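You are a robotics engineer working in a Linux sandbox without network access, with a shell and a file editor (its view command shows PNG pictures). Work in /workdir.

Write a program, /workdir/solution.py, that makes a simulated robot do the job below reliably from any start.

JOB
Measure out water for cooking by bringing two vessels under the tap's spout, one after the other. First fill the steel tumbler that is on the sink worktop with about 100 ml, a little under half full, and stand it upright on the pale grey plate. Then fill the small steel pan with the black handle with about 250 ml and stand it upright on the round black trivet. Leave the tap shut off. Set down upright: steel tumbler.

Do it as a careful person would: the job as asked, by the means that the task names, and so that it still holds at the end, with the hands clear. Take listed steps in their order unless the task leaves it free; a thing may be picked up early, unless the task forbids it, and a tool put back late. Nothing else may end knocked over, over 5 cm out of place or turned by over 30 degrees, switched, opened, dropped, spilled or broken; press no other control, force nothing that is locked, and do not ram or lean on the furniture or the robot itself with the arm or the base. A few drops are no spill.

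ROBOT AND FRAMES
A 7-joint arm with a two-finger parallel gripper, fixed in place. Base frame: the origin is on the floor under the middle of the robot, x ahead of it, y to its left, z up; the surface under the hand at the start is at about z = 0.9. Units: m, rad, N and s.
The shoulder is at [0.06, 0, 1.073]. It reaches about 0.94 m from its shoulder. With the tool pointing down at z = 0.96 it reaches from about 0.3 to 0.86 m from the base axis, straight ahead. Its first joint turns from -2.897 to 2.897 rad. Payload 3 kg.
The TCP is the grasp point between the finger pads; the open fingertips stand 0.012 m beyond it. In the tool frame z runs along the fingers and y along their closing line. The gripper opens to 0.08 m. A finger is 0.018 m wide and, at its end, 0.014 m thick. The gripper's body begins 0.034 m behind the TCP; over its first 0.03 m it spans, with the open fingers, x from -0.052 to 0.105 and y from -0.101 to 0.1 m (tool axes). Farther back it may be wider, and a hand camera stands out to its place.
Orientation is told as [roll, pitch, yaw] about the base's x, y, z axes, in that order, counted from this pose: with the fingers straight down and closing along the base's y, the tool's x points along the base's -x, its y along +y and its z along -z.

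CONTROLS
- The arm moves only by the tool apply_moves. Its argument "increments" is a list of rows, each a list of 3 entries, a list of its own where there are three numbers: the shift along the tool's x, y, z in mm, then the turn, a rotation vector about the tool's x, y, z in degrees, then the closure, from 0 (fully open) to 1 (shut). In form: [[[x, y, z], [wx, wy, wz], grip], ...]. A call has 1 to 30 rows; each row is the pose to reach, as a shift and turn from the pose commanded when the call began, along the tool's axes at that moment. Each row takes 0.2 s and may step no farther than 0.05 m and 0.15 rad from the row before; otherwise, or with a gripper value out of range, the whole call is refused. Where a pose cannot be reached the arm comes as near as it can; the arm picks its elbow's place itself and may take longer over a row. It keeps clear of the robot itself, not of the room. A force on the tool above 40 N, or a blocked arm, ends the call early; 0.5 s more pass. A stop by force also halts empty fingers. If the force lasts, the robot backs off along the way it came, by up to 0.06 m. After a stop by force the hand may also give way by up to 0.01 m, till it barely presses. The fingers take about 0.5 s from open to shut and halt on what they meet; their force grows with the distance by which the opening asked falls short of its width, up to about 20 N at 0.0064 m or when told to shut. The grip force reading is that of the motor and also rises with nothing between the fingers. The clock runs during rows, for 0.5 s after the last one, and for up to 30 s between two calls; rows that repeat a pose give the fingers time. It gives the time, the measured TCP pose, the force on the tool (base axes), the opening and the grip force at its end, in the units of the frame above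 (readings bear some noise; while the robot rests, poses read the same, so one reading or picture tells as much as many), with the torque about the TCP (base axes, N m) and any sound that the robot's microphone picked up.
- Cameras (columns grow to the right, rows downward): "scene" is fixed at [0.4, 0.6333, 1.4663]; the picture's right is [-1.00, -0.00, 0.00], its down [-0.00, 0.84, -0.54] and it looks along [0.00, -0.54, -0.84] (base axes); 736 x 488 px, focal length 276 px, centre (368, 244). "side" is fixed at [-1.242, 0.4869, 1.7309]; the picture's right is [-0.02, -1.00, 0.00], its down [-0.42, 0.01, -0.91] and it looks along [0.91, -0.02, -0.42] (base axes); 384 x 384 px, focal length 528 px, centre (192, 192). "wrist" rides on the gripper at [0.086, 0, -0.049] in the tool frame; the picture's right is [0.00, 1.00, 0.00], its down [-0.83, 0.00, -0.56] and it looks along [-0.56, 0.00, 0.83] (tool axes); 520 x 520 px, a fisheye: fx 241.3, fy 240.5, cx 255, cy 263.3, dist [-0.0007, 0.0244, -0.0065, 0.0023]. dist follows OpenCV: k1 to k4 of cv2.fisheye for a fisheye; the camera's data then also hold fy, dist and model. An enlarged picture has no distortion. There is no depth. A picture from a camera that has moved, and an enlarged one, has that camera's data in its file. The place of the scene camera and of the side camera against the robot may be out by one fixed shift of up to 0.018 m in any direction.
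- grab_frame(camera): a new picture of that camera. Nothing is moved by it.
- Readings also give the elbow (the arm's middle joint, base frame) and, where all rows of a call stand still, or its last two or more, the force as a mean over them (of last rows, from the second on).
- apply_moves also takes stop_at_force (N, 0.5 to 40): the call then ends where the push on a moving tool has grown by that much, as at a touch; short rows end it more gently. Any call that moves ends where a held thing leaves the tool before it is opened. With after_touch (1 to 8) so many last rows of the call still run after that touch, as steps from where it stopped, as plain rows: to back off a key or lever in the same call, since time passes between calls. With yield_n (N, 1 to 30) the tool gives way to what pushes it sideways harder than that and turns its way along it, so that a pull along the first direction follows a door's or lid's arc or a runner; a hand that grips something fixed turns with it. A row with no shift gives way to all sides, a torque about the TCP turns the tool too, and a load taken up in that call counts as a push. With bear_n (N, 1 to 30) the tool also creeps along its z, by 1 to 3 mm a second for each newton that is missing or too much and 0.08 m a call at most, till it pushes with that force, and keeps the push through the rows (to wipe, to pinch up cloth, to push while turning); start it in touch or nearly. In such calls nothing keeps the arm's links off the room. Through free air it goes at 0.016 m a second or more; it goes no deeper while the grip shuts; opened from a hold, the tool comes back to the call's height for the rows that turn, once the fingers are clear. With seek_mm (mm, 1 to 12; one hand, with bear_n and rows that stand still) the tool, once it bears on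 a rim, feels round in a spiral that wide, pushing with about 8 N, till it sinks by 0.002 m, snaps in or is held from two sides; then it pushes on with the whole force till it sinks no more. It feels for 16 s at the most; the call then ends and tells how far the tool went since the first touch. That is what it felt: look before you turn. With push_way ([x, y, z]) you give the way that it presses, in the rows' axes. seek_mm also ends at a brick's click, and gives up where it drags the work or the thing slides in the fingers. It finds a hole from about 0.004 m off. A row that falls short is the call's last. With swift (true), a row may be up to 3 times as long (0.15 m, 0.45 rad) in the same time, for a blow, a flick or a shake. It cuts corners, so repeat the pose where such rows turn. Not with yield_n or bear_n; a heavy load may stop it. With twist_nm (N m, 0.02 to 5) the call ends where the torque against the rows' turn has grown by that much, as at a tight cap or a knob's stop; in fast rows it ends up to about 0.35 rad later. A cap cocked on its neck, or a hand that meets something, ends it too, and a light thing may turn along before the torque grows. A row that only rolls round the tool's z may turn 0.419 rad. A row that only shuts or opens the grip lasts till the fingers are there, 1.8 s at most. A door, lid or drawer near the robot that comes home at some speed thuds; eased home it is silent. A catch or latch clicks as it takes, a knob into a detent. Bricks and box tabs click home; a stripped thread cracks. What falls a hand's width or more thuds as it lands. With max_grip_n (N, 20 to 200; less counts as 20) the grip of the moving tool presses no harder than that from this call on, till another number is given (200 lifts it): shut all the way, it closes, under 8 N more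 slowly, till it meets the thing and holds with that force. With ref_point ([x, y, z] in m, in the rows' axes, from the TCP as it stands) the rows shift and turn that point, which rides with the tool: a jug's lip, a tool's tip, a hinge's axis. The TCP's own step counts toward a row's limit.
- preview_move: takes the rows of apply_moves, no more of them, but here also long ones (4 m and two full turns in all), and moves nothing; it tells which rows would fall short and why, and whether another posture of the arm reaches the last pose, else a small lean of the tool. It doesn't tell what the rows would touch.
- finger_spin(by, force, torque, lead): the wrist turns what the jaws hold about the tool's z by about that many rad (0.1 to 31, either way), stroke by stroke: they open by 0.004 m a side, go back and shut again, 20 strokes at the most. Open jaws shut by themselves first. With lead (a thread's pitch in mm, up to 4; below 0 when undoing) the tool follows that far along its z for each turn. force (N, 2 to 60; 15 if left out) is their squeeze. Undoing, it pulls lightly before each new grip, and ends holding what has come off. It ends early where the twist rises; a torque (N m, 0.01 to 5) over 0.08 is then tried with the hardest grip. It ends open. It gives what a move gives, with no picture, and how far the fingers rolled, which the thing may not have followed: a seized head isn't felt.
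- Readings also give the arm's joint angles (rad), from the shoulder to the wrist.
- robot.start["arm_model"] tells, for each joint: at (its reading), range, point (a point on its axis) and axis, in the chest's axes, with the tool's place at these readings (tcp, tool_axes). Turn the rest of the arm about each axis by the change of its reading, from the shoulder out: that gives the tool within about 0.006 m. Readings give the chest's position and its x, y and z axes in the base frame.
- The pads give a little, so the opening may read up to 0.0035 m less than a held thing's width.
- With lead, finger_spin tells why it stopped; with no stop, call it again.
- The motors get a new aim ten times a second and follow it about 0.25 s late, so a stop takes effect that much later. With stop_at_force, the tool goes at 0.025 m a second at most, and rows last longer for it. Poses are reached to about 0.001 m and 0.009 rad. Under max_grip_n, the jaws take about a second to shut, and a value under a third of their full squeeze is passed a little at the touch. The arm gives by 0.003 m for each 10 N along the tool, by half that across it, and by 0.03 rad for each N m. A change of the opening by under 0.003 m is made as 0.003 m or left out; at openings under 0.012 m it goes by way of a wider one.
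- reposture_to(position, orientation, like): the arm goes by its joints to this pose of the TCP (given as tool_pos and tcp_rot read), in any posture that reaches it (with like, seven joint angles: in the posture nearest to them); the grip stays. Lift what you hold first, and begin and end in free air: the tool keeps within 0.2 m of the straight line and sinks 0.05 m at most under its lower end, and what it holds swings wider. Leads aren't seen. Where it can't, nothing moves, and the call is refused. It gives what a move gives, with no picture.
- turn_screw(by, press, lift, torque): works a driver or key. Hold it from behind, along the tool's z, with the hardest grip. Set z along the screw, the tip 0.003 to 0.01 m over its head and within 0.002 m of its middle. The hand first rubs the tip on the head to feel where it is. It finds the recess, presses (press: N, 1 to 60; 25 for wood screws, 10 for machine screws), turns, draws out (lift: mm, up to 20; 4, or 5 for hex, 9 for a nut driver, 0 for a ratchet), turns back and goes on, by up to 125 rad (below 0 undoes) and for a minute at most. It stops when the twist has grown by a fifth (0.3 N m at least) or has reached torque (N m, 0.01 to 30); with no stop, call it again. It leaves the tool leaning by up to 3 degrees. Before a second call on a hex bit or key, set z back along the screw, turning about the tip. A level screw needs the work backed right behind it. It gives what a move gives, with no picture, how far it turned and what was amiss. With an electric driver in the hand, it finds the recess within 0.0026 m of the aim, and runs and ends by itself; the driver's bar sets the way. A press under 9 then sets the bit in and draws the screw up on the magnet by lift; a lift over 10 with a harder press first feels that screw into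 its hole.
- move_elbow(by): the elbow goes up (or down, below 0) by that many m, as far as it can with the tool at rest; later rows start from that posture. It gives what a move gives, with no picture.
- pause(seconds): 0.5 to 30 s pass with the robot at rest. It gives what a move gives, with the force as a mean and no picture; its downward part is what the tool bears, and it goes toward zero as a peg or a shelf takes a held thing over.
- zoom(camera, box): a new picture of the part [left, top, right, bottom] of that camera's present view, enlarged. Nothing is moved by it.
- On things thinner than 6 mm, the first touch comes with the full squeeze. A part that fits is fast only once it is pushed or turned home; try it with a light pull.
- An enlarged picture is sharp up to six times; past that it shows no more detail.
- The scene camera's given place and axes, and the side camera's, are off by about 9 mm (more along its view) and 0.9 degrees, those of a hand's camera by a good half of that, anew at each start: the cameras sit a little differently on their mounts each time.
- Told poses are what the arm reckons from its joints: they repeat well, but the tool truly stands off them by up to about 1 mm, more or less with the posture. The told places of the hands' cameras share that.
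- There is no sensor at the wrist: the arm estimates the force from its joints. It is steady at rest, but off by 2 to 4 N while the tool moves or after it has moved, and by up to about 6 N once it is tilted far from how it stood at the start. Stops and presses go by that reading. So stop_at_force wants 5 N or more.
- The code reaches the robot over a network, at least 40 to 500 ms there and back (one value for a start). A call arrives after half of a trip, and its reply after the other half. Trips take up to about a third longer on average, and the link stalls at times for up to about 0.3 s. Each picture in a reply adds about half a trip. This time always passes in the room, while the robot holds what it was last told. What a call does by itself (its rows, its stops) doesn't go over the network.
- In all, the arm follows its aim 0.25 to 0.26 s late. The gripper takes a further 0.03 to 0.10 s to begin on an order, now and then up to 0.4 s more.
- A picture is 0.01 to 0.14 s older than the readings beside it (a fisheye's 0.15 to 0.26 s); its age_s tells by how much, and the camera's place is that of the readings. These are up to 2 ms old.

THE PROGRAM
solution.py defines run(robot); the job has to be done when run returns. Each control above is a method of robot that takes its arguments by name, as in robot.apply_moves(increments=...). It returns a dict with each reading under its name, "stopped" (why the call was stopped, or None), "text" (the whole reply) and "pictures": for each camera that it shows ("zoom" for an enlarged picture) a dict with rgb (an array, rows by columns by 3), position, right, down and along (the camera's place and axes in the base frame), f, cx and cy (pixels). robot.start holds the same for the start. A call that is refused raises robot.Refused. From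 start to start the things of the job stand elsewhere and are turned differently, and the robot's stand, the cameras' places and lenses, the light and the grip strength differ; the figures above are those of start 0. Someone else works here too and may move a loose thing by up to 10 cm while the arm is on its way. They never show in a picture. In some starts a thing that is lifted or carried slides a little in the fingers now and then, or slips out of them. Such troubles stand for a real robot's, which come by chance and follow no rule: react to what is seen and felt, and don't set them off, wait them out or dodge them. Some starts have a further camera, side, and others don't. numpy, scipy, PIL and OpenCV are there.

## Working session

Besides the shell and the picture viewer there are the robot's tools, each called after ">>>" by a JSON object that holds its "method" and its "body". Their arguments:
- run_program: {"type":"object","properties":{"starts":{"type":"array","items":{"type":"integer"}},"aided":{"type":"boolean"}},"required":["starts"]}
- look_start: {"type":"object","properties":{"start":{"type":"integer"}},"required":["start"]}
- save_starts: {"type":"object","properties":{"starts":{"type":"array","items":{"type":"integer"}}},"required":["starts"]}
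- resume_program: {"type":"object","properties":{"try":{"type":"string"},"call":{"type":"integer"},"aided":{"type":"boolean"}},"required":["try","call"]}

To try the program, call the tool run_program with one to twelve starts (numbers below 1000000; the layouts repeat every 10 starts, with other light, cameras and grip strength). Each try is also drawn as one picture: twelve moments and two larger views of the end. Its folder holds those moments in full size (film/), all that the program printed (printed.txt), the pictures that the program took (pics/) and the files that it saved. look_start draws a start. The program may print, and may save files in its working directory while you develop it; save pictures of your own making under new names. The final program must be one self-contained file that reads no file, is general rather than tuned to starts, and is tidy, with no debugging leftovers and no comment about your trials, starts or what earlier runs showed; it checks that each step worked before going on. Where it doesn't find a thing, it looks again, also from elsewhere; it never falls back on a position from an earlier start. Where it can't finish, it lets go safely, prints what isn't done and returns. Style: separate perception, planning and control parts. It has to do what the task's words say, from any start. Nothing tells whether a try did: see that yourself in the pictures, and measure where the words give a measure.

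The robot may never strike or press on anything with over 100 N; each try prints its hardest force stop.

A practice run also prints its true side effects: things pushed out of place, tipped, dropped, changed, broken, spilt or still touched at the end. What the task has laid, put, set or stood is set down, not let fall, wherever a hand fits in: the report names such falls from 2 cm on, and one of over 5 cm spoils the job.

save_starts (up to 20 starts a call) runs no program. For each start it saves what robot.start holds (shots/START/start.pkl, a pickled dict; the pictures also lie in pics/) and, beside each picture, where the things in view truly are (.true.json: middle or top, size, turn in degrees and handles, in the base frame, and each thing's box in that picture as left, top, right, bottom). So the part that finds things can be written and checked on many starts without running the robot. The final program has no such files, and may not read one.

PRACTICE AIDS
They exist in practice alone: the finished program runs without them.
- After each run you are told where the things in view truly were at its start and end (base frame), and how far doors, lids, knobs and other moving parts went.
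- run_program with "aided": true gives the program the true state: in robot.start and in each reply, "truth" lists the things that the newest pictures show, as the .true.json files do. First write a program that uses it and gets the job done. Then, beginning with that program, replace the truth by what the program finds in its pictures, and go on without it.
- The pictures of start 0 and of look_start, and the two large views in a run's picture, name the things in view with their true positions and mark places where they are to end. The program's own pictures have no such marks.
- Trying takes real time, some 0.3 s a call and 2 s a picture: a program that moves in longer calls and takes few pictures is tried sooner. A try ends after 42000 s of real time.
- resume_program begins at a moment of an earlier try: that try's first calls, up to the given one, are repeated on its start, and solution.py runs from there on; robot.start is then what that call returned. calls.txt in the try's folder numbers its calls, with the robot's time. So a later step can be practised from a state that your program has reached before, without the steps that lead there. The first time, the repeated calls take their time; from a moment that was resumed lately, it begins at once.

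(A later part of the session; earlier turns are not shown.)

```bash
cd /workdir/runs; cut -c1-215 008_start0/printed.txt | sed -n '1,235p' | grep -v grab_frame
```

```text
  #0 start t 0.0 (0s) p [0.1661, 0.5233, 1.1955] r [0.0, 0.0, 0.0] F [0.0, 0.0, 0.0] T [0.0, 0.0, 0.0] w 0.08 0.1 q [1.35, -0.09, 0.02, 1.86, 0.0, 1.38, 1.37]  
   plan cost 14.2 clear 0.050 at [0, 1, 3] swivel 0.35 end -0.35 [0.346 0.326 1.22 ] [134.   0.] [ 1.29 -0.43 -0.35  2.1  -0.14  1.45 -1.36]
  #1 apply t 7.0 (8s) p [0.3464, 0.3257, 1.2202] r [-0.003, -0.002, 2.342] F [-1.0, -3.1, 0.0] T [0.3, -0.11, -0.16] w 0.08 0.2 q [1.26, -0.43, -0.34, 2.1, -0.14, 1.44, -1.37]  
survey0
   upright [ 0.85 -0.4  -0.    2.1   0.    1.44 -1.49] gap 0.099 dev 0.003
  #3 repos t 9.2 (11s) p [0.3464, 0.3256, 1.2203] r [-0.002, -0.002, 2.34] F [-2.8, -1.3, 1.4] T [0.17, -0.15, -0.05] w 0.08 0.1 q [0.84, -0.4, 0.0, 2.1, 0.0, 1.44, -1.49] {'position': [0.3463730792633376, 0.3257579
   plan cost 9.0 clear 0.047 at [23, 1, 4] swivel 0.33 end 0.33 [0.214 0.434 1.2  ] [44.  0.] [ 0.84 -0.34  0.33  2.08  0.11  1.39  0.37]
  #4 apply t 14.3 (16s) p [0.2139, 0.4348, 1.1993] r [-0.003, 0.002, 0.766] F [0.4, -0.7, -1.1] T [0.13, 0.09, -0.05] w 0.08 0.0 q [0.82, -0.34, 0.35, 2.08, 0.12, 1.39, 0.36]  
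survey1
   upright [ 1.23 -0.32  0.    2.08  0.    1.38  0.46] gap 0.046 dev 0.004
  #6 repos t 16.3 (18s) p [0.2136, 0.4339, 1.2002] r [-0.003, 0.002, 0.766] F [1.5, -0.5, 0.2] T [0.14, 0.17, -0.19] w 0.08 0.1 q [1.19, -0.32, 0.04, 2.08, 0.01, 1.38, 0.46] {'position': [0.21389436027853503, 0.4341
   plan cost 3.8 clear 0.065 at [0, 1, 5] swivel 0.04 end 0.03 [0.326 0.347 1.22 ] [-36.   0.] [ 0.88 -0.39  0.03  2.09  0.01  1.44  1.54]
  #7 apply t 20.6 (22s) p [0.3261, 0.3476, 1.2192] r [0.002, -0.002, -0.623] F [0.3, -1.0, -0.8] T [0.15, 0.01, -0.05] w 0.08 0.1 q [0.87, -0.39, 0.04, 2.09, 0.01, 1.43, 1.53]  
survey2
   plan cost 3.5 clear 0.090 at [0, 1, 5] swivel 0.22 end -0.22 [0.423 0.261 1.17 ] [9. 5.] [ 0.9  -0.42 -0.22  2.25 -0.14  1.22  0.58]
  #9 apply t 24.3 (27s) p [0.4232, 0.2607, 1.1692] r [0.002, -0.082, 0.159] F [2.4, 0.3, -1.3] T [-0.17, 0.26, -0.1] w 0.08 0.0 q [0.91, -0.42, -0.23, 2.25, -0.14, 1.23, 0.58]  
survey3
   upright [ 0.64 -0.4  -0.    2.25 -0.04  1.21  0.5 ] gap 0.125 dev 0.002
  #11 repos t 26.2 (29s) p [0.4232, 0.26, 1.1693] r [0.002, -0.082, 0.157] F [3.2, -0.6, -0.3] T [0.02, 0.28, -0.06] w 0.08 0.0 q [0.63, -0.4, 0.01, 2.25, -0.04, 1.22, 0.49] {'position': [0.4230323143126239, 0.26077
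   plan cost 0.1 clear 0.117 at [23, 1, 3] swivel 0.04 end 0.04 [0.407 0.283 1.17 ] [10.  5.] [ 0.65 -0.4   0.04  2.25 -0.03  1.22  0.52]
  #12 apply t 28.3 (31s) p [0.4066, 0.2834, 1.1709] r [-0.001, -0.094, 0.171] F [0.3, -0.8, 0.4] T [0.13, 0.08, -0.01] w 0.08 0.2 q [0.65, -0.4, 0.05, 2.25, -0.03, 1.21, 0.53]  
stream_dry
  #14 zoom (33s) {'camera': 'wrist', 'box': [166, 226, 306, 366]}
  #15 apply t 30.4 (34s) p [0.4067, 0.2832, 1.1709] r [-0.001, -0.094, 0.171] F [0.2, -0.9, 0.4] T [0.12, 0.08, 0.0] w 0.04 0.0 q [0.65, -0.4, 0.05, 2.25, -0.03, 1.21, 0.53]  
   plan cost 47.7 clear 0.018 at [26, 1, 39] swivel 0.31 end -0.01 [0.807 0.378 1.038] [75. 75.] [ 0.34  0.78 -0.01  1.29  1.62  0.93 -2.01]
  #16 apply t 36.0 (40s) p [0.7929, 0.3233, 1.0532] r [-0.002, -1.309, 1.314] F [1.5, 0.1, -0.7] T [0.29, 0.23, 0.35] w 0.04 0.1 q [0.26, 0.66, -0.0, 1.46, 1.6, 1.0, -2.05]  
lever
  #18 apply t 39.8 (44s) p [0.8062, 0.378, 1.0372] r [0.004, -1.309, 1.309] F [3.2, 0.1, -2.0] T [0.17, 0.2, 0.4] w 0.04 0.0 q [0.32, 0.78, 0.02, 1.3, 1.6, 0.92, -2.01] {'stop_at_force': 10} 
levergrip
  #20 apply t 41.6 (46s) p [0.8065, 0.3775, 1.0375] r [0.035, -1.309, 1.277] F [4.3, -0.1, -1.3] T [0.23, 0.47, 0.44] w 0.0122 20.0 q [0.32, 0.78, 0.02, 1.29, 1.6, 0.92, -2.0]  
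  #21 apply t 43.4 (51s) p [0.8005, 0.3716, 1.037] r [-0.276, -1.4, 1.581] F [7.4, 2.9, -0.8] T [0.26, 0.53, 0.53] w 0.0122 20.1 q [0.27, 0.76, 0.07, 1.36, 1.71, 0.96, -2.17]  
      TRUE tap lever [0.802, 0.38, 0.972] tilt None yaw None now 5.8 in tool [0.063 0.004 0.019]
lever asked 6.5 is 5.7
  #22 apply t 44.4 (57s) p [0.7996, 0.3707, 1.0367] r [-0.332, -1.41, 1.636] F [6.9, 2.1, -0.5] T [0.26, 0.5, 0.44] w 0.0122 20.4 q [0.26, 0.76, 0.08, 1.37, 1.72, 0.97, -2.19]  
      TRUE tap lever [0.802, 0.38, 0.972] tilt None yaw None now 6.8 in tool [0.062 0.003 0.019]
lever asked 7.3 is 6.5
  #23 apply t 45.4 (63s) p [0.7995, 0.3706, 1.0367] r [-0.323, -1.408, 1.627] F [1.6, 0.0, -0.6] T [0.43, 0.51, 0.35] w 0.0122 19.6 q [0.26, 0.76, 0.08, 1.37, 1.72, 0.96, -2.19]  
  #24 apply t 46.6 (69s) p [0.7995, 0.3706, 1.0367] r [-0.372, -1.4, 1.674] F [2.8, 0.7, -1.4] T [0.2, 0.26, 0.46] w 0.04 0.1 q [0.27, 0.76, 0.07, 1.37, 1.72, 0.96, -2.2]  
  #25 apply t 48.6 (72s) p [0.7845, 0.3149, 1.0524] r [0.014, -1.307, 1.291] F [1.0, 1.2, -2.3] T [0.2, 0.21, 0.26] w 0.04 0.1 q [0.23, 0.62, 0.02, 1.51, 1.6, 0.99, -2.07]  
leverafter
   plan cost 23.9 clear 0.029 at [0, 1, 29] swivel 0.30 end 0.30 [0.407 0.283 1.17 ] [10.  5.] [ 0.35 -0.42  0.3   2.25  0.09  1.22  0.43]
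  #27 apply t 54.3 (97s) p [0.4066, 0.282, 1.1695] r [-0.005, -0.094, 0.176] F [0.4, 1.3, -1.8] T [-0.19, 0.05, -0.03] w 0.04 0.0 q [0.34, -0.43, 0.31, 2.26, 0.09, 1.21, 0.43]  
stream_wet
  #29 zoom (103s) {'camera': 'wrist', 'box': [167, 227, 307, 367]}
  #30 zoom (106s) {'camera': 'wrist', 'box': [167, 227, 307, 367]}
  #31 apply t 56.8 (109s) p [0.4067, 0.2819, 1.169] r [-0.005, -0.093, 0.178] F [0.5, 1.5, -1.8] T [-0.2, 0.04, -0.11] w 0.08 0.1 q [0.34, -0.43, 0.3, 2.26, 0.09, 1.21, 0.42]  
   upright [ 0.7  -0.4   0.    2.25 -0.05  1.22  0.54] gap 0.087 dev 0.003
  #32 repos t 58.4 (110s) p [0.407, 0.283, 1.1703] r [-0.004, -0.085, 0.178] F [0.3, 0.2, -1.6] T [0.04, 0.04, 0.08] w 0.08 0.1 q [0.67, -0.4, 0.02, 2.25, -0.04, 1.22, 0.53] {'position': [0.4074466094067263, 0.28257
   plan cost 40.1 clear 0.019 at [26, 2, 37] swivel 0.25 end 0.20 [0.4   0.591 0.975] [ 6. 25.] [ 0.93  0.42  0.2   1.82 -0.66  0.77  1.45]
  #33 apply t 62.2 (115s) p [0.3764, 0.5886, 1.0765] r [0.007, -0.442, 0.091] F [0.2, 0.4, 1.2] T [-0.04, 0.09, -0.01] w 0.08 0.0 q [0.91, 0.26, 0.27, 1.79, -0.57, 0.95, 1.37]  
hover_steel tumbler
  #35 apply t 65.1 (119s) p [0.3754, 0.5879, 0.9746] r [0.0, -0.431, 0.103] F [-1.3, -0.3, -1.2] T [0.14, -0.06, 0.15] w 0.08 0.1 q [0.92, 0.38, 0.24, 1.88, -0.68, 0.78, 1.49]  
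near_steel tumbler
  #37 apply t 67.5 (122s) p [0.4001, 0.5906, 0.9754] r [0.0, -0.44, 0.096] F [-0.6, 0.5, 0.1] T [0.02, -0.03, 0.07] w 0.08 0.0 q [0.91, 0.42, 0.22, 1.82, -0.68, 0.78, 1.47] {'stop_at_force': 10} 
  #38 apply t 69.2 (125s) p [0.3999, 0.5906, 0.9751] r [0.0, -0.44, 0.096] F [-0.9, 0.4, 0.1] T [0.01, -0.04, 0.07] w 0.0658 19.9 q [0.91, 0.42, 0.22, 1.82, -0.68, 0.78, 1.47]  
gripped_steel tumbler
  #40 apply t 71.8 (130s) p [0.3997, 0.5907, 1.0145] r [0.0, -0.44, 0.105] F [2.0, -0.2, -1.3] T [-0.02, 0.24, 0.02] w 0.0658 19.6 q [0.9, 0.36, 0.24, 1.8, -0.63, 0.84, 1.41]  
      TRUE steel tumbler [0.403, 0.591, 0.987] tilt 0 yaw -49.0 now None in tool [ 0.009 -0.     0.026]
lifted_steel tumbler
   plan cost 43.4 clear 0.039 at [26, 1, 8] swivel 0.43 end -0.39 [0.622 0.28  0.97 ] [65. 50.] [ 0.78  0.26 -0.39  2.16  1.6   0.61 -2.05]
  #42 apply t 79.0 (146s) p [0.5958, 0.2245, 0.97] r [0.006, -0.866, 1.126] F [1.1, 1.9, -2.0] T [-0.18, 0.18, 0.08] w 0.0658 20.0 q [0.78, 0.15, -0.47, 2.3, 1.56, 0.64, -2.11]  
      TRUE steel tumbler [0.602, 0.238, 0.946] tilt 24 yaw 7.0 now None in tool [0.009 0.    0.027]
beside_steel tumbler
  #44 apply t 81.2 (162s) p [0.6212, 0.2799, 0.9703] r [0.0, -0.876, 1.131] F [1.9, -0.3, -0.2] T [-0.02, 0.19, 0.21] w 0.0658 19.8 q [0.81, 0.26, -0.41, 2.16, 1.61, 0.61, -2.06]  
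      TRUE steel tumbler [0.627, 0.293, 0.946] tilt 25 yaw 7.0 now None in tool [0.009 0.    0.027]
  #45 pause t 82.5 (169s) p [0.6211, 0.2799, 0.9704] r [0.0, -0.874, 1.131] F [1.9, 0.0, -0.8] T [-0.05, 0.2, 0.2] w 0.0658 19.6 q [0.81, 0.26, -0.41, 2.16, 1.61, 0.61, -2.06] {'seconds': 0.5} 
  #46 pause t 83.8 (176s) p [0.6211, 0.2799, 0.9703] r [0.0, -0.874, 1.131] F [1.9, 0.1, -1.0] T [-0.06, 0.19, 0.2] w 0.0658 19.5 q [0.81, 0.26, -0.41, 2.16, 1.61, 0.61, -2.06] {'seconds': 0.5} 
  #47 pause t 85.1 (181s) p [0.6211, 0.2799, 0.9703] r [0.0, -0.874, 1.131] F [1.9, 0.0, -1.1] T [-0.06, 0.19, 0.2] w 0.0658 20.0 q [0.81, 0.26, -0.41, 2.16, 1.61, 0.61, -2.06] {'seconds': 0.5} 
  #48 pause t 86.4 (184s) p [0.6211, 0.2799, 0.9703] r [0.0, -0.874, 1.131] F [1.9, 0.1, -1.2] T [-0.07, 0.2, 0.2] w 0.0658 20.0 q [0.81, 0.26, -0.41, 2.16, 1.61, 0.61, -2.06] {'seconds': 0.5} 
  #49 pause t 87.7 (186s) p [0.6211, 0.2799, 0.9703] r [0.0, -0.874, 1.131] F [2.0, 0.1, -1.3] T [-0.07, 0.2, 0.2] w 0.0658 19.8 q [0.81, 0.26, -0.41, 2.16, 1.61, 0.61, -2.06] {'seconds': 0.5} 
  #50 pause t 89.1 (193s) p [0.6211, 0.2799, 0.9702] r [0.0, -0.874, 1.131] F [2.0, 0.0, -1.5] T [-0.07, 0.2, 0.21] w 0.0658 20.1 q [0.81, 0.26, -0.41, 2.16, 1.61, 0.61, -2.06] {'seconds': 0.5} 
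flow 9.98 left 0.62
  #51 apply t 91.5 (207s) p [0.5969, 0.2252, 0.9701] r [0.0, -0.875, 1.14] F [3.8, 0.9, -3.2] T [-0.02, 0.33, 0.39] w 0.0658 20.3 q [0.76, 0.15, -0.45, 2.29, 1.57, 0.65, -2.12]  
      TRUE steel tumbler [0.603, 0.238, 0.946] tilt 25 yaw 8.0 now None in tool [ 0.009 -0.     0.026]
in stream 10.30
filled_steel tumbler
   plan cost 36.6 clear 0.054 at [0, 0, 35] swivel 0.45 end 0.06 [0.22  0.695 0.98 ] [143.  25.] [ 1.22  0.53  0.06  1.62  0.49  0.9  -1.51]
  #53 apply t 98.8 (252s) p [0.221, 0.6958, 1.0289] r [0.003, -0.438, 2.484] F [-0.1, -2.0, -1.6] T [0.2, 0.18, -0.07] w 0.0658 20.1 q [1.23, 0.48, 0.04, 1.57, 0.48, 1.0, -1.47]  
      TRUE steel tumbler [0.218, 0.698, 1.001] tilt 0 yaw 88.0 now None in tool [0.008 0.    0.027]
over_plate
  #56 apply t 101.3 (269s) p [0.2206, 0.6953, 0.9996] r [0.002, -0.431, 2.494] F [0.4, 1.0, -1.5] T [-0.08, 0.04, 0.03] w 0.0658 19.9 q [1.23, 0.51, 0.04, 1.6, 0.48, 0.94, -1.5]  
      TRUE steel tumbler [0.218, 0.697, 0.972] tilt 1 yaw 88.0 now None in tool [0.009 0.    0.026]
  #57 apply t 103.9 (284s) p [0.2204, 0.6948, 0.9796] r [0.0, -0.44, 2.487] F [0.4, -2.3, -0.4] T [0.13, 0.04, 0.07] w 0.0655 19.5 q [1.22, 0.52, 0.06, 1.62, 0.5, 0.9, -1.52] {'stop_at_force': 7} stopped in row 9: t
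      TRUE steel tumbler [0.218, 0.697, 0.952] tilt 0 yaw 88.0 now None in tool [ 0.009 -0.     0.026]
  #58 apply t 105.1 (291s) p [0.2204, 0.6948, 0.9796] r [0.0, -0.44, 2.487] F [0.4, -1.8, -0.8] T [0.12, 0.05, 0.07] w 0.0796 0.0 q [1.22, 0.52, 0.06, 1.62, 0.49, 0.9, -1.52]  
  #59 apply t 107.7 (305s) p [0.24, 0.6797, 1.0796] r [0.0, -0.438, 2.487] F [-0.8, -2.8, -2.0] T [0.15, 0.12, -0.19] w 0.0796 0.1 q [1.16, 0.41, 0.06, 1.55, 0.44, 1.09, -1.45]  
stood_steel tumbler
   plan cost 2.2 clear 0.074 at [0, 2, 36] swivel 0.12 end 0.10 [0.143 0.697 1.085] [180.   0.] [ 1.38  0.49  0.1   1.34 -0.05  1.31 -1.66]
  #61 apply t 111.4 (328s) p [0.143, 0.6971, 1.0851] r [0.0, 0.0, -3.136] F [0.0, -2.0, 1.1] T [0.23, -0.07, -0.1] w 0.0796 0.1 q [1.4, 0.49, 0.07, 1.34, -0.04, 1.31, -1.68]  
level_steel tumbler
  #63 zoom (334s) {'camera': 'wrist', 'box': [175, 55, 335, 215]}
  #64 apply t 113.5 (342s) p [0.143, 0.6966, 1.0848] r [0.0, 0.0, -3.138] F [0.0, -2.0, 0.1] T [0.19, -0.07, -0.1] w 0.0557 0.0 q [1.4, 0.49, 0.07, 1.35, -0.04, 1.31, -1.67]  
   plan cost 13.9 clear 0.050 at [29, 0, 39] swivel 0.13 end -0.10 [0.254 0.381 0.963] [225. -20.] [ 1.17 -0.28 -0.1   2.8  -0.42  0.3  -2.48]
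  #65 apply t 117.5 (365s) p [0.2535, 0.3806, 1.0733] r [0.005, 0.349, -2.355] F [0.3, -0.3, -1.0] T [0.1, 0.17, -0.04] w 0.0557 0.0 q [1.25, -0.53, -0.12, 2.69, -0.3, 0.67, -2.59]  
hover_pan
  #67 apply t 120.1 (380s) p [0.2547, 0.3814, 0.993] r [0.0, 0.354, -2.358] F [1.5, -1.0, -0.4] T [0.01, 0.17, 0.0] w 0.0557 0.1 q [1.2, -0.36, -0.12, 2.79, -0.37, 0.4, -2.52]  
near_pan
  #69 apply t 122.8 (396s) p [0.2541, 0.3816, 0.963] r [0.0, 0.34, -2.36] F [1.3, -1.3, -0.1] T [0.04, 0.19, 0.13] w 0.0557 0.2 q [1.18, -0.28, -0.11, 2.8, -0.41, 0.32, -2.48] {'stop_at_force': 10} 
  #70 apply t 124.5 (406s) p [0.2542, 0.3814, 0.9633] r [-0.007, 0.342, -2.362] F [2.3, -1.2, -0.7] T [0.04, 0.42, 0.09] w 0.0248 20.3 q [1.18, -0.28, -0.11, 2.8, -0.4, 0.31, -2.49]  
gripped_pan
  #72 apply t 127.1 (423s) p [0.2538, 0.3812, 1.003] r [-0.003, 0.352, -2.353] F [1.1, 0.5, -5.9] T [-0.24, 0.31, -0.16] w 0.0248 20.2 q [1.22, -0.39, -0.13, 2.78, -0.35, 0.44, -2.54]  
      TRUE milk pan [0.269, 0.402, 0.989] tilt 1 yaw -134.0 now None in tool [ 0.019 -0.004  0.022]
lifted_pan
   plan cost 11.9 clear 0.049 at [26, 1, 35] swivel 0.12 end -0.10 [0.507 0.3   0.97 ] [175. -28.] [ 0.7   0.02 -0.1   2.43 -0.8   0.42 -1.76]
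  #74 apply t 132.0 (454s) p [0.4229, 0.3067, 0.9698] r [-0.007, 0.488, 3.053] F [0.2, -1.2, -3.6] T [0.06, 0.49, 0.04] w 0.0248 20.2 q [0.74, -0.14, -0.01, 2.61, -0.84, 0.47, -1.6]  
      TRUE milk pan [0.45, 0.308, 0.959] tilt 9 yaw 175.0 now None in tool [ 0.019 -0.004  0.022]
beside_pan
  #76 apply t 134.2 (472s) p [0.507, 0.3006, 0.97] r [0.005, 0.489, 3.058] F [1.4, 1.3, -3.7] T [-0.11, 0.48, -0.01] w 0.0248 20.4 q [0.67, 0.02, -0.07, 2.43, -0.8, 0.43, -1.76]  
      TRUE milk pan [0.534, 0.302, 0.96] tilt 9 yaw 175.0 now None in tool [ 0.019 -0.004  0.021]
  #77 pause t 135.5 (490s) p [0.5067, 0.3006, 0.9701] r [0.005, 0.489, 3.058] F [1.6, 1.3, -3.8] T [-0.11, 0.51, 0.0] w 0.0248 20.0 q [0.67, 0.02, -0.07, 2.43, -0.8, 0.43, -1.76] {'seconds': 0.5} 
  #78 pause t 136.8 (507s) p [0.5067, 0.3006, 0.97] r [0.005, 0.489, 3.058] F [1.6, 1.3, -3.9] T [-0.11, 0.51, 0.0] w 0.0248 20.5 q [0.67, 0.02, -0.07, 2.43, -0.8, 0.43, -1.76] {'seconds': 0.5} 
  #79 pause t 138.1 (517s) p [0.5067, 0.3006, 0.97] r [0.005, 0.487, 3.058] F [1.5, 1.3, -4.0] T [-0.11, 0.51, 0.0] w 0.0248 20.5 q [0.67, 0.02, -0.07, 2.43, -0.8, 0.43, -1.76] {'seconds': 0.5} 
  #80 pause t 139.4 (527s) p [0.5067, 0.3006, 0.9699] r [0.005, 0.487, 3.058] F [1.5, 1.3, -4.2] T [-0.11, 0.52, -0.01] w 0.0248 19.8 q [0.67, 0.02, -0.07, 2.43, -0.8, 0.43, -1.76] {'seconds': 0.5} 
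  #81 pause t 140.7 (531s) p [0.5067, 0.3006, 0.9699] r [0.005, 0.487, 3.058] F [1.6, 1.3, -4.2] T [-0.11, 0.54, -0.01] w 0.0248 20.0 q [0.67, 0.02, -0.07, 2.43, -0.8, 0.43, -1.76] {'seconds': 0.5} 
  #82 pause t 142.0 (534s) p [0.5067, 0.3006, 0.9698] r [0.005, 0.487, 3.058] F [1.6, 1.3, -4.3] T [-0.11, 0.55, 0.0] w 0.0248 20.4 q [0.67, 0.02, -0.07, 2.43, -0.8, 0.43, -1.76] {'seconds': 0.5} 
  #83 pause t 143.3 (537s) p [0.5067, 0.3006, 0.9701] r [0.005, 0.494, 3.058] F [1.1, 0.4, -4.7] T [-0.06, 0.47, 0.05] w 0.0248 20.4 q [0.67, 0.02, -0.07, 2.43, -0.82, 0.43, -1.75] {'seconds': 0.5} 
  #84 pause t 144.6 (540s) p [0.5068, 0.3006, 0.97] r [0.004, 0.492, 3.058] F [1.1, 0.3, -4.8] T [-0.05, 0.48, 0.05] w 0.0248 20.0 q [0.67, 0.02, -0.07, 2.43, -0.81, 0.43, -1.75] {'seconds': 0.5} 
  #85 pause t 145.9 (544s) p [0.5068, 0.3006, 0.97] r [0.004, 0.492, 3.058] F [1.1, 0.4, -5.0] T [-0.05, 0.5, 0.04] w 0.0248 20.1 q [0.67, 0.02, -0.07, 2.43, -0.81, 0.43, -1.75] {'seconds': 0.5} 
  #86 pause t 147.2 (547s) p [0.5068, 0.3006, 0.9699] r [0.004, 0.492, 3.058] F [1.1, 0.3, -5.2] T [-0.05, 0.5, 0.05] w 0.0248 19.9 q [0.67, 0.02, -0.07, 2.43, -0.81, 0.43, -1.75] {'seconds': 0.5} 
  #87 pause t 148.4 (551s) p [0.5068, 0.3006, 0.9699] r [0.004, 0.492, 3.058] F [1.1, 0.4, -5.2] T [-0.05, 0.52, 0.04] w 0.0248 19.5 q [0.67, 0.02, -0.07, 2.43, -0.81, 0.43, -1.75] {'seconds': 0.5} 
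  #88 pause t 149.8 (554s) p [0.5068, 0.3006, 0.9698] r [0.004, 0.491, 3.058] F [1.2, 0.3, -5.4] T [-0.04, 0.54, 0.04] w 0.0248 20.2 q [0.67, 0.02, -0.07, 2.43, -0.81, 0.43, -1.75] {'seconds': 0.5} 
  #89 pause t 151.1 (557s) p [0.5068, 0.3006, 0.9698] r [0.004, 0.491, 3.058] F [1.1, 0.3, -5.5] T [-0.05, 0.55, 0.04] w 0.0248 20.0 q [0.67, 0.02, -0.07, 2.43, -0.81, 0.43, -1.76] {'seconds': 0.5} 
  #90 pause t 152.4 (560s) p [0.5068, 0.3006, 0.9698] r [0.004, 0.491, 3.058] F [1.1, 0.3, -5.7] T [-0.04, 0.56, 0.05] w 0.0248 20.2 q [0.67, 0.02, -0.07, 2.43, -0.81, 0.43, -1.76] {'seconds': 0.5} 
flow 11.92 left 1.27
  #91 apply t 155.4 (574s) p [0.4223, 0.3073, 0.9701] r [0.002, 0.489, 3.054] F [0.0, 1.3, -8.3] T [0.01, 0.5, -0.1] w 0.0248 20.0 q [0.72, -0.14, 0.01, 2.6, -0.84, 0.48, -1.61]  
      TRUE milk pan [0.449, 0.308, 0.96] tilt 9 yaw 175.0 now None in tool [ 0.019 -0.003  0.021]
in stream 21.20
filled_pan
   plan cost 36.6 clear 0.053 at [23, 1, 7] swivel 0.14 end 0.14 [0.033 0.424 0.981] [253. -24.] [ 1.49 -0.35  0.14  2.84 -0.35  0.27 -2.47]
  #93 apply t 160.1 (624s) p [0.1632, 0.427, 1.0912] r [0.0, 0.444, -2.395] F [-0.5, -0.8, -2.0] T [0.02, -0.03, 0.02] w 0.0 14.2 q [1.33, -0.51, 0.06, 2.64, -0.37, 0.68, -2.25]  stopped in row 13: the held thing le
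      TEXT heard: thud
      TRUE milk pan [0.161, 0.421, 0.95] tilt 0 yaw -148.0 now None in tool [-0.066  0.003  0.125]
   plan cost 31.6 clear 0.055 at [23, 1, 7] swivel 0.12 end 0.12 [0.033 0.424 0.981] [253. -24.] [ 1.5  -0.35  0.12  2.84 -0.37  0.27 -2.45]
  #94 apply t 163.8 (745s) p [0.0328, 0.4242, 1.0314] r [0.005, 0.42, -1.861] F [1.3, -1.2, -0.3] T [0.05, 0.09, 0.05] w 0.0 14.7 q [1.58, -0.48, 0.07, 2.79, -0.28, 0.45, -2.54]  
over_trivet
  #97 apply t 166.3 (754s) p [0.0326, 0.4246, 1.0004] r [-0.005, 0.417, -1.864] F [1.7, -1.2, -1.0] T [0.09, 0.17, -0.03] w 0.0 14.5 q [1.55, -0.4, 0.09, 2.82, -0.32, 0.34, -2.5]  
  #98 apply t 169.3 (761s) p [0.0338, 0.424, 0.9666] r [-0.005, 0.417, -1.864] F [0.5, -0.1, -1.4] T [-0.12, 0.02, -0.01] w 0.0 14.7 q [1.47, -0.31, 0.14, 2.85, -0.41, 0.22, -2.43] {'stop_at_force': 7} 
  #99 apply t 170.7 (763s) p [0.0333, 0.4238, 0.9665] r [0.004, 0.419, -1.86] F [0.5, -0.9, -1.2] T [0.05, 0.1, -0.04] w 0.0561 0.1 q [1.46, -0.31, 0.16, 2.84, -0.42, 0.22, -2.41]  
  #100 apply t 173.3 (769s) p [0.0319, 0.4241, 1.0955] r [0.004, 0.419, -1.87] F [0.2, -0.7, -0.9] T [0.0, 0.05, 0.03] w 0.0561 0.1 q [1.63, -0.58, 0.04, 2.7, -0.23, 0.65, -2.59]  
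stood_pan
   plan cost 2.4 clear 0.058 at [0, 1, 7] swivel 0.09 end -0.09 [0.162 0.421 1.08 ] [210.   0.] [ 1.43 -0.35 -0.09  2.42 -0.04  1.07 -2.3 ]
  #102 apply t 177.3 (780s) p [0.1631, 0.4218, 1.0807] r [-0.002, 0.005, -2.615] F [0.3, -0.4, -1.9] T [0.01, -0.01, -0.02] w 0.0561 0.0 q [1.43, -0.35, -0.09, 2.42, -0.04, 1.07, -2.31]  
level_pan
  #104 zoom (784s) {'camera': 'wrist', 'box': [147, 27, 367, 247]}
  #105 apply t 179.4 (787s) p [0.163, 0.4215, 1.0808] r [-0.001, 0.005, -2.613] F [0.2, -0.6, -1.7] T [0.02, -0.01, -0.01] w 0.04 0.0 q [1.43, -0.35, -0.09, 2.42, -0.04, 1.07, -2.31]  
   plan cost 41.9 clear 0.021 at [26, 1, 39] swivel 0.68 end -0.38 [0.8   0.371 1.037] [75. 75.] [ 0.58  0.78 -0.38  1.35  1.83  1.09 -2.01]
  #106 apply t 186.8 (829s) p [0.7844, 0.3146, 1.0528] r [0.002, -1.302, 1.303] F [1.2, 0.9, -1.2] T [0.13, 0.19, 0.37] w 0.04 0.1 q [0.54, 0.65, -0.4, 1.52, 1.78, 1.15, -2.05]  
lever
  #108 apply t 190.6 (929s) p [0.7998, 0.3709, 1.0371] r [0.012, -1.311, 1.302] F [2.6, 0.4, -1.2] T [0.19, 0.26, 0.48] w 0.04 0.0 q [0.56, 0.78, -0.35, 1.35, 1.81, 1.08, -2.01] {'stop_at_force': 10} 
levergrip
  #110 apply t 192.4 (935s) p [0.8, 0.3715, 1.0373] r [-0.002, -1.311, 1.316] F [2.8, 0.2, -0.1] T [0.11, 0.16, 0.44] w 0.0115 19.9 q [0.56, 0.78, -0.35, 1.35, 1.81, 1.08, -2.01]  
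  #111 apply t 194.4 (972s) p [0.807, 0.3785, 1.0378] r [0.169, -1.187, 1.152] F [-4.7, -2.0, 1.9] T [-0.31, 0.02, 0.24] w 0.0115 20.0 q [0.59, 0.82, -0.39, 1.26, 1.68, 1.05, -1.82]  
      TRUE tap lever [0.803, 0.382, 0.972] tilt None yaw None now 0.1 in tool [0.06  0.001 0.027]
lever asked -1.5 is -0.1
  #112 apply t 195.4 (997s) p [0.8071, 0.3787, 1.0378] r [0.18, -1.167, 1.147] F [-10.3, -3.1, 0.7] T [-0.09, -0.27, 0.23] w 0.0115 19.7 q [0.59, 0.82, -0.4, 1.25, 1.66, 1.06, -1.79]  
      TRUE tap lever [0.803, 0.382, 0.972] tilt None yaw None now -0.0 in tool [0.06  0.    0.028]
lever asked -2.9 is -0.2
  #113 apply t 196.4 (1024s) p [0.8072, 0.379, 1.0378] r [0.203, -1.145, 1.124] F [-16.3, -7.4, 0.1] T [-0.13, -0.22, 0.35] w 0.0117 20.0 q [0.59, 0.83, -0.4, 1.23, 1.64, 1.06, -1.75]  
lever asked -4.2 is -0.4
  #114 apply t 197.4 (1049s) p [0.8072, 0.3794, 1.0379] r [0.213, -1.131, 1.115] F [-21.6, -11.4, 0.7] T [-0.13, -0.18, 0.39] w 0.012 20.2 q [0.6, 0.83, -0.41, 1.23, 1.62, 1.06, -1.73]  
lever asked -5.2 is -0.6
  #115 apply t 198.4 (1075s) p [0.8075, 0.3806, 1.0378] r [0.222, -1.115, 1.11] F [-20.3, -11.5, 0.5] T [0.0, -0.11, 0.39] w 0.0122 20.4 q [0.6, 0.84, -0.41, 1.21, 1.6, 1.06, -1.71]  
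lever asked -6.1 is -1.3
  #116 apply t 199.8 (1110s) p [0.8076, 0.3811, 1.038] r [0.188, -1.164, 1.136] F [-5.5, -1.6, -1.5] T [-0.13, 0.03, 0.28] w 0.0117 20.6 q [0.59, 0.83, -0.39, 1.24, 1.65, 1.05, -1.78]  
  #117 apply t 201.4 (1150s) p [0.8077, 0.381, 1.038] r [0.194, -1.161, 1.131] F [2.1, -1.0, -2.2] T [0.16, 0.23, 0.32] w 0.0396 0.1 q [0.59, 0.82, -0.39, 1.24, 1.65, 1.05, -1.77]  
Traceback (most recent call last):
  File "solution.py", line 816, in run
    job.turn_lever(rad(-1.5))
    ~~~~~~~~~~~~~~^^^^^^^^^^^
  File "solution.py", line 737, in turn_lever
    arm.move(shifted(arm.pose, hover[:3] - grip[:3]), 0.1)
    ~~~~~~~~^^^^^^^^^^^^^^^^^^^^^^^^^^^^^^^^^^^^^^^^^^^^^^
  File "solution.py", line 549, in move
    stopped = self.send(poses[:, :3], tool_axes(poses), **how)
  File "solution.py", line 533, in send
    stopped = self.read(self.robot.apply_moves(increments=rows, **how))["stopped"]
                        ~~~~~~~~~~~~~~~~~~~~~~^^^^^^^^^^^^^^^^^^^^^^^^
  File "solution.py", line 624, in call
    o = getattr(self.robot, name)(**kw)
Refused: row 1 steps farther than a row can; nothing moved
```

View /workdir/runs/008_start0/film.png

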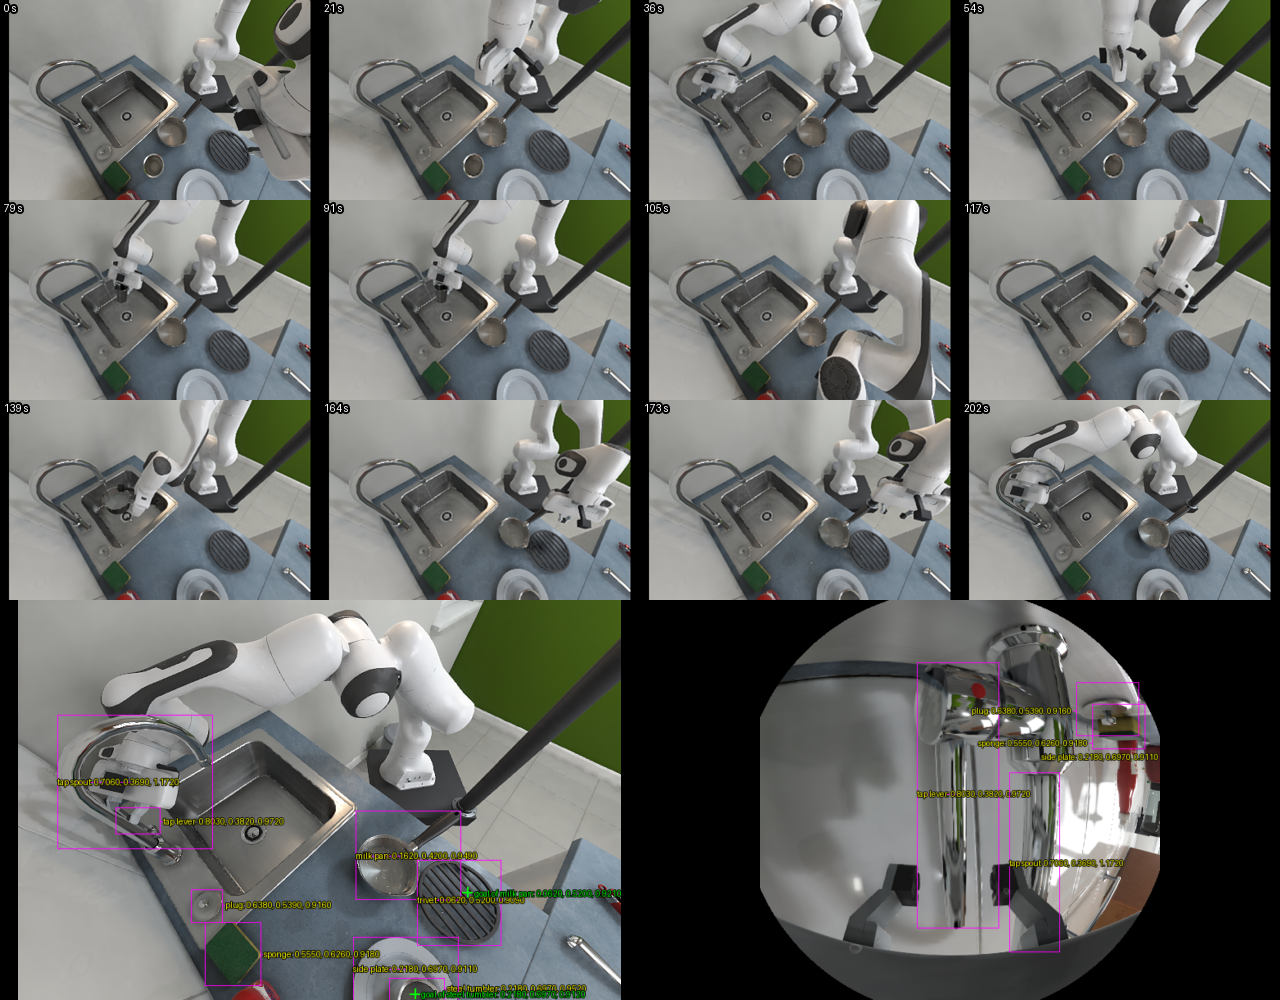

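```bash
cd /workdir; ls; ls src dev runs; wc -l src/*.py dev/*.py; cat src/a_head.py src/b_shapes.py
```

```text
dev
pics
runs
shots
solution.py
src
start0
v
dev:
e1.py
e2.py
e3.py
e4.py
fake.py
fk.sh
g1.py
g2.py
g3.py
k1.py
k2.py
k3.py
kin0.py
kin1.py
lib0.py
mont.py
p0_head.py
rect.py
room0.py
see0.py
show.sh
t1.py

runs:
002_start1
003_start1
004_start1
005_start1
006_start1
007_start0
007_start1
008_start0
008_start1

src:
a_head.py
b_shapes.py
d_plan.py
e_control.py
spy.py
stub.py
   81 src/a_head.py
   44 src/b_shapes.py
  264 src/d_plan.py
   84 src/e_control.py
   41 src/spy.py
  189 src/stub.py
   23 dev/e1.py
   22 dev/e2.py
   36 dev/e3.py
   65 dev/e4.py
   42 dev/fake.py
   20 dev/g1.py
   14 dev/g2.py
   16 dev/g3.py
   18 dev/k1.py
   22 dev/k2.py
   18 dev/k3.py
   27 dev/kin0.py
   68 dev/kin1.py
   57 dev/lib0.py
    9 dev/mont.py
   78 dev/p0_head.py
   18 dev/rect.py
    8 dev/room0.py
  114 dev/see0.py
   15 dev/t1.py
 1393 total
"""Measure water from the tap into a tumbler and a pan.

The tap is opened to a thin stream. Each vessel is held under it, weighed by
the arm while it fills, and stood on its place. Then the tap is shut.

Parts: geometry, the things' shapes, perception, planning, control, the job.
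A pose is [x, y, z, yaw, lean]: the hand is turned by yaw about the vertical,
and its fingers lean from straight down toward that heading.
"""
from dataclasses import dataclass, field, replace

import cv2
import numpy as np
from scipy.optimize import least_squares
from scipy.spatial.transform import Rotation


class Trouble(Exception):
    """A step of the job cannot be done."""


class Dropped(Trouble):
    """The vessel has left the fingers."""


# ---------------------------------------------------------------- geometry

rad = np.radians
UP = np.array([0.0, 0.0, 1.0])
TOOL_DOWN = np.diag([-1.0, 1.0, -1.0])


def turn(axis, angle):
    """Rotation matrices about a unit axis, for one angle or many."""
    x, y, z = axis
    k = np.array([[0, -z, y], [z, 0, -x], [-y, x, 0]], float)
    angle = np.asarray(angle, float)[..., None, None]
    return np.eye(3) + np.sin(angle) * k + (1 - np.cos(angle)) * (k @ k)


def wrap(angle):
    return (angle + np.pi) % (2 * np.pi) - np.pi


def level(heading):
    """The level unit vector of a heading."""
    heading = np.asarray(heading, float)
    return np.stack([np.cos(heading), np.sin(heading), 0 * heading], -1)


def length(vectors):
    return np.linalg.norm(vectors, axis=-1)


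def shifted(poses, by):
    return poses + np.r_[by, 0, 0]


def tool_axes(poses):
    poses = np.asarray(poses, float)
    return turn(UP, poses[..., 3]) @ turn((0, -1, 0), poses[..., 4]) @ TOOL_DOWN


class Frame:
    """A level frame: an origin on the floor and a heading."""

    def __init__(self, x, y, heading):
        self.origin = np.array([x, y, 0.0])
        self.heading = heading
        self.axes = turn(UP, heading)

    def out(self, points):
        return np.asarray(points, float) @ self.axes.T + self.origin

    def into(self, points):
        return (np.asarray(points, float) - self.origin) @ self.axes

    def pose(self, point, yaw, lean):
        """The pose at a point of this frame, with its angles in degrees."""
        return np.r_[self.out(point), self.heading + rad(yaw), rad(lean)]


# ------------------------------------------------------- the things' shapes

# The sink's frame has its origin under the tap's column, x toward the back
# wall and y to the left. A box is (low corner, high corner, corner radius).
TOP = 0.9
BACK_WALL, FRONT_EDGE, SIDE_WALL = 0.057, -0.548, -0.303
FLANGE = ((-0.458, -0.243), (0.04, 0.243), 0.015)
BASIN = ((-0.422, -0.205), (-0.06, 0.205), 0.04)
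BASIN_FLOOR = 0.72
OUTLET = np.array([-0.19, 0.0, 1.11])
SPOUT = [(0, 0, TOP)] + [(0.095 * (np.cos(a) - 1), 0, 1.162 + 0.095 * np.sin(a))
                         for a in np.linspace(0, np.pi, 7)] + [(-0.19, 0, 1.118)]
LEVER_HUB = np.array([0.0, -0.065, 0.952])
LEVER_ARM = 0.086                # from the hub to where the lever is held
LEVER_WIDTH = 0.012
TOWEL_RAIL = ((0.0, 0.33, 1.44), (0.0, 0.69, 1.44))
ROBOT_POLE = ((-0.169, 0.179, 0.7), (-0.169, 0.179, 1.55), (0.0, 0.2, 1.55))


@dataclass
class Thing:
    """A round thing on the worktop. Heights count from its foot; its frame
    heads the way from its handle, if it has one, to its middle."""
    name: str
    radius: float
    height: float
    rings: tuple = ()            # (radius, height) of its circular edges
    floor: float = 0.0           # height at which other things stand on it
    handle: tuple = ()           # (reach, height, half width) along the handle
    foot: float = TOP
    frame: Frame = field(default=None)

    @property
    def place(self):
        return self.frame.origin + self.foot * UP


TUMBLER = Thing("steel tumbler", 0.038, 0.094, ((0.038, 0.093), (0.032, 0.092)))
PAN = Thing("pan", 0.072, 0.072, ((0.069, 0.071), (0.063, 0.069)),
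            handle=((0.095, 0.067, 0.012), (0.205, 0.088, 0.015)))
PLATE = Thing("plate", 0.098, 0.022, ((0.098, 0.021),), floor=0.005)
TRIVET = Thing("trivet", 0.09, 0.018, ((0.09, 0.018),), floor=0.018)
```

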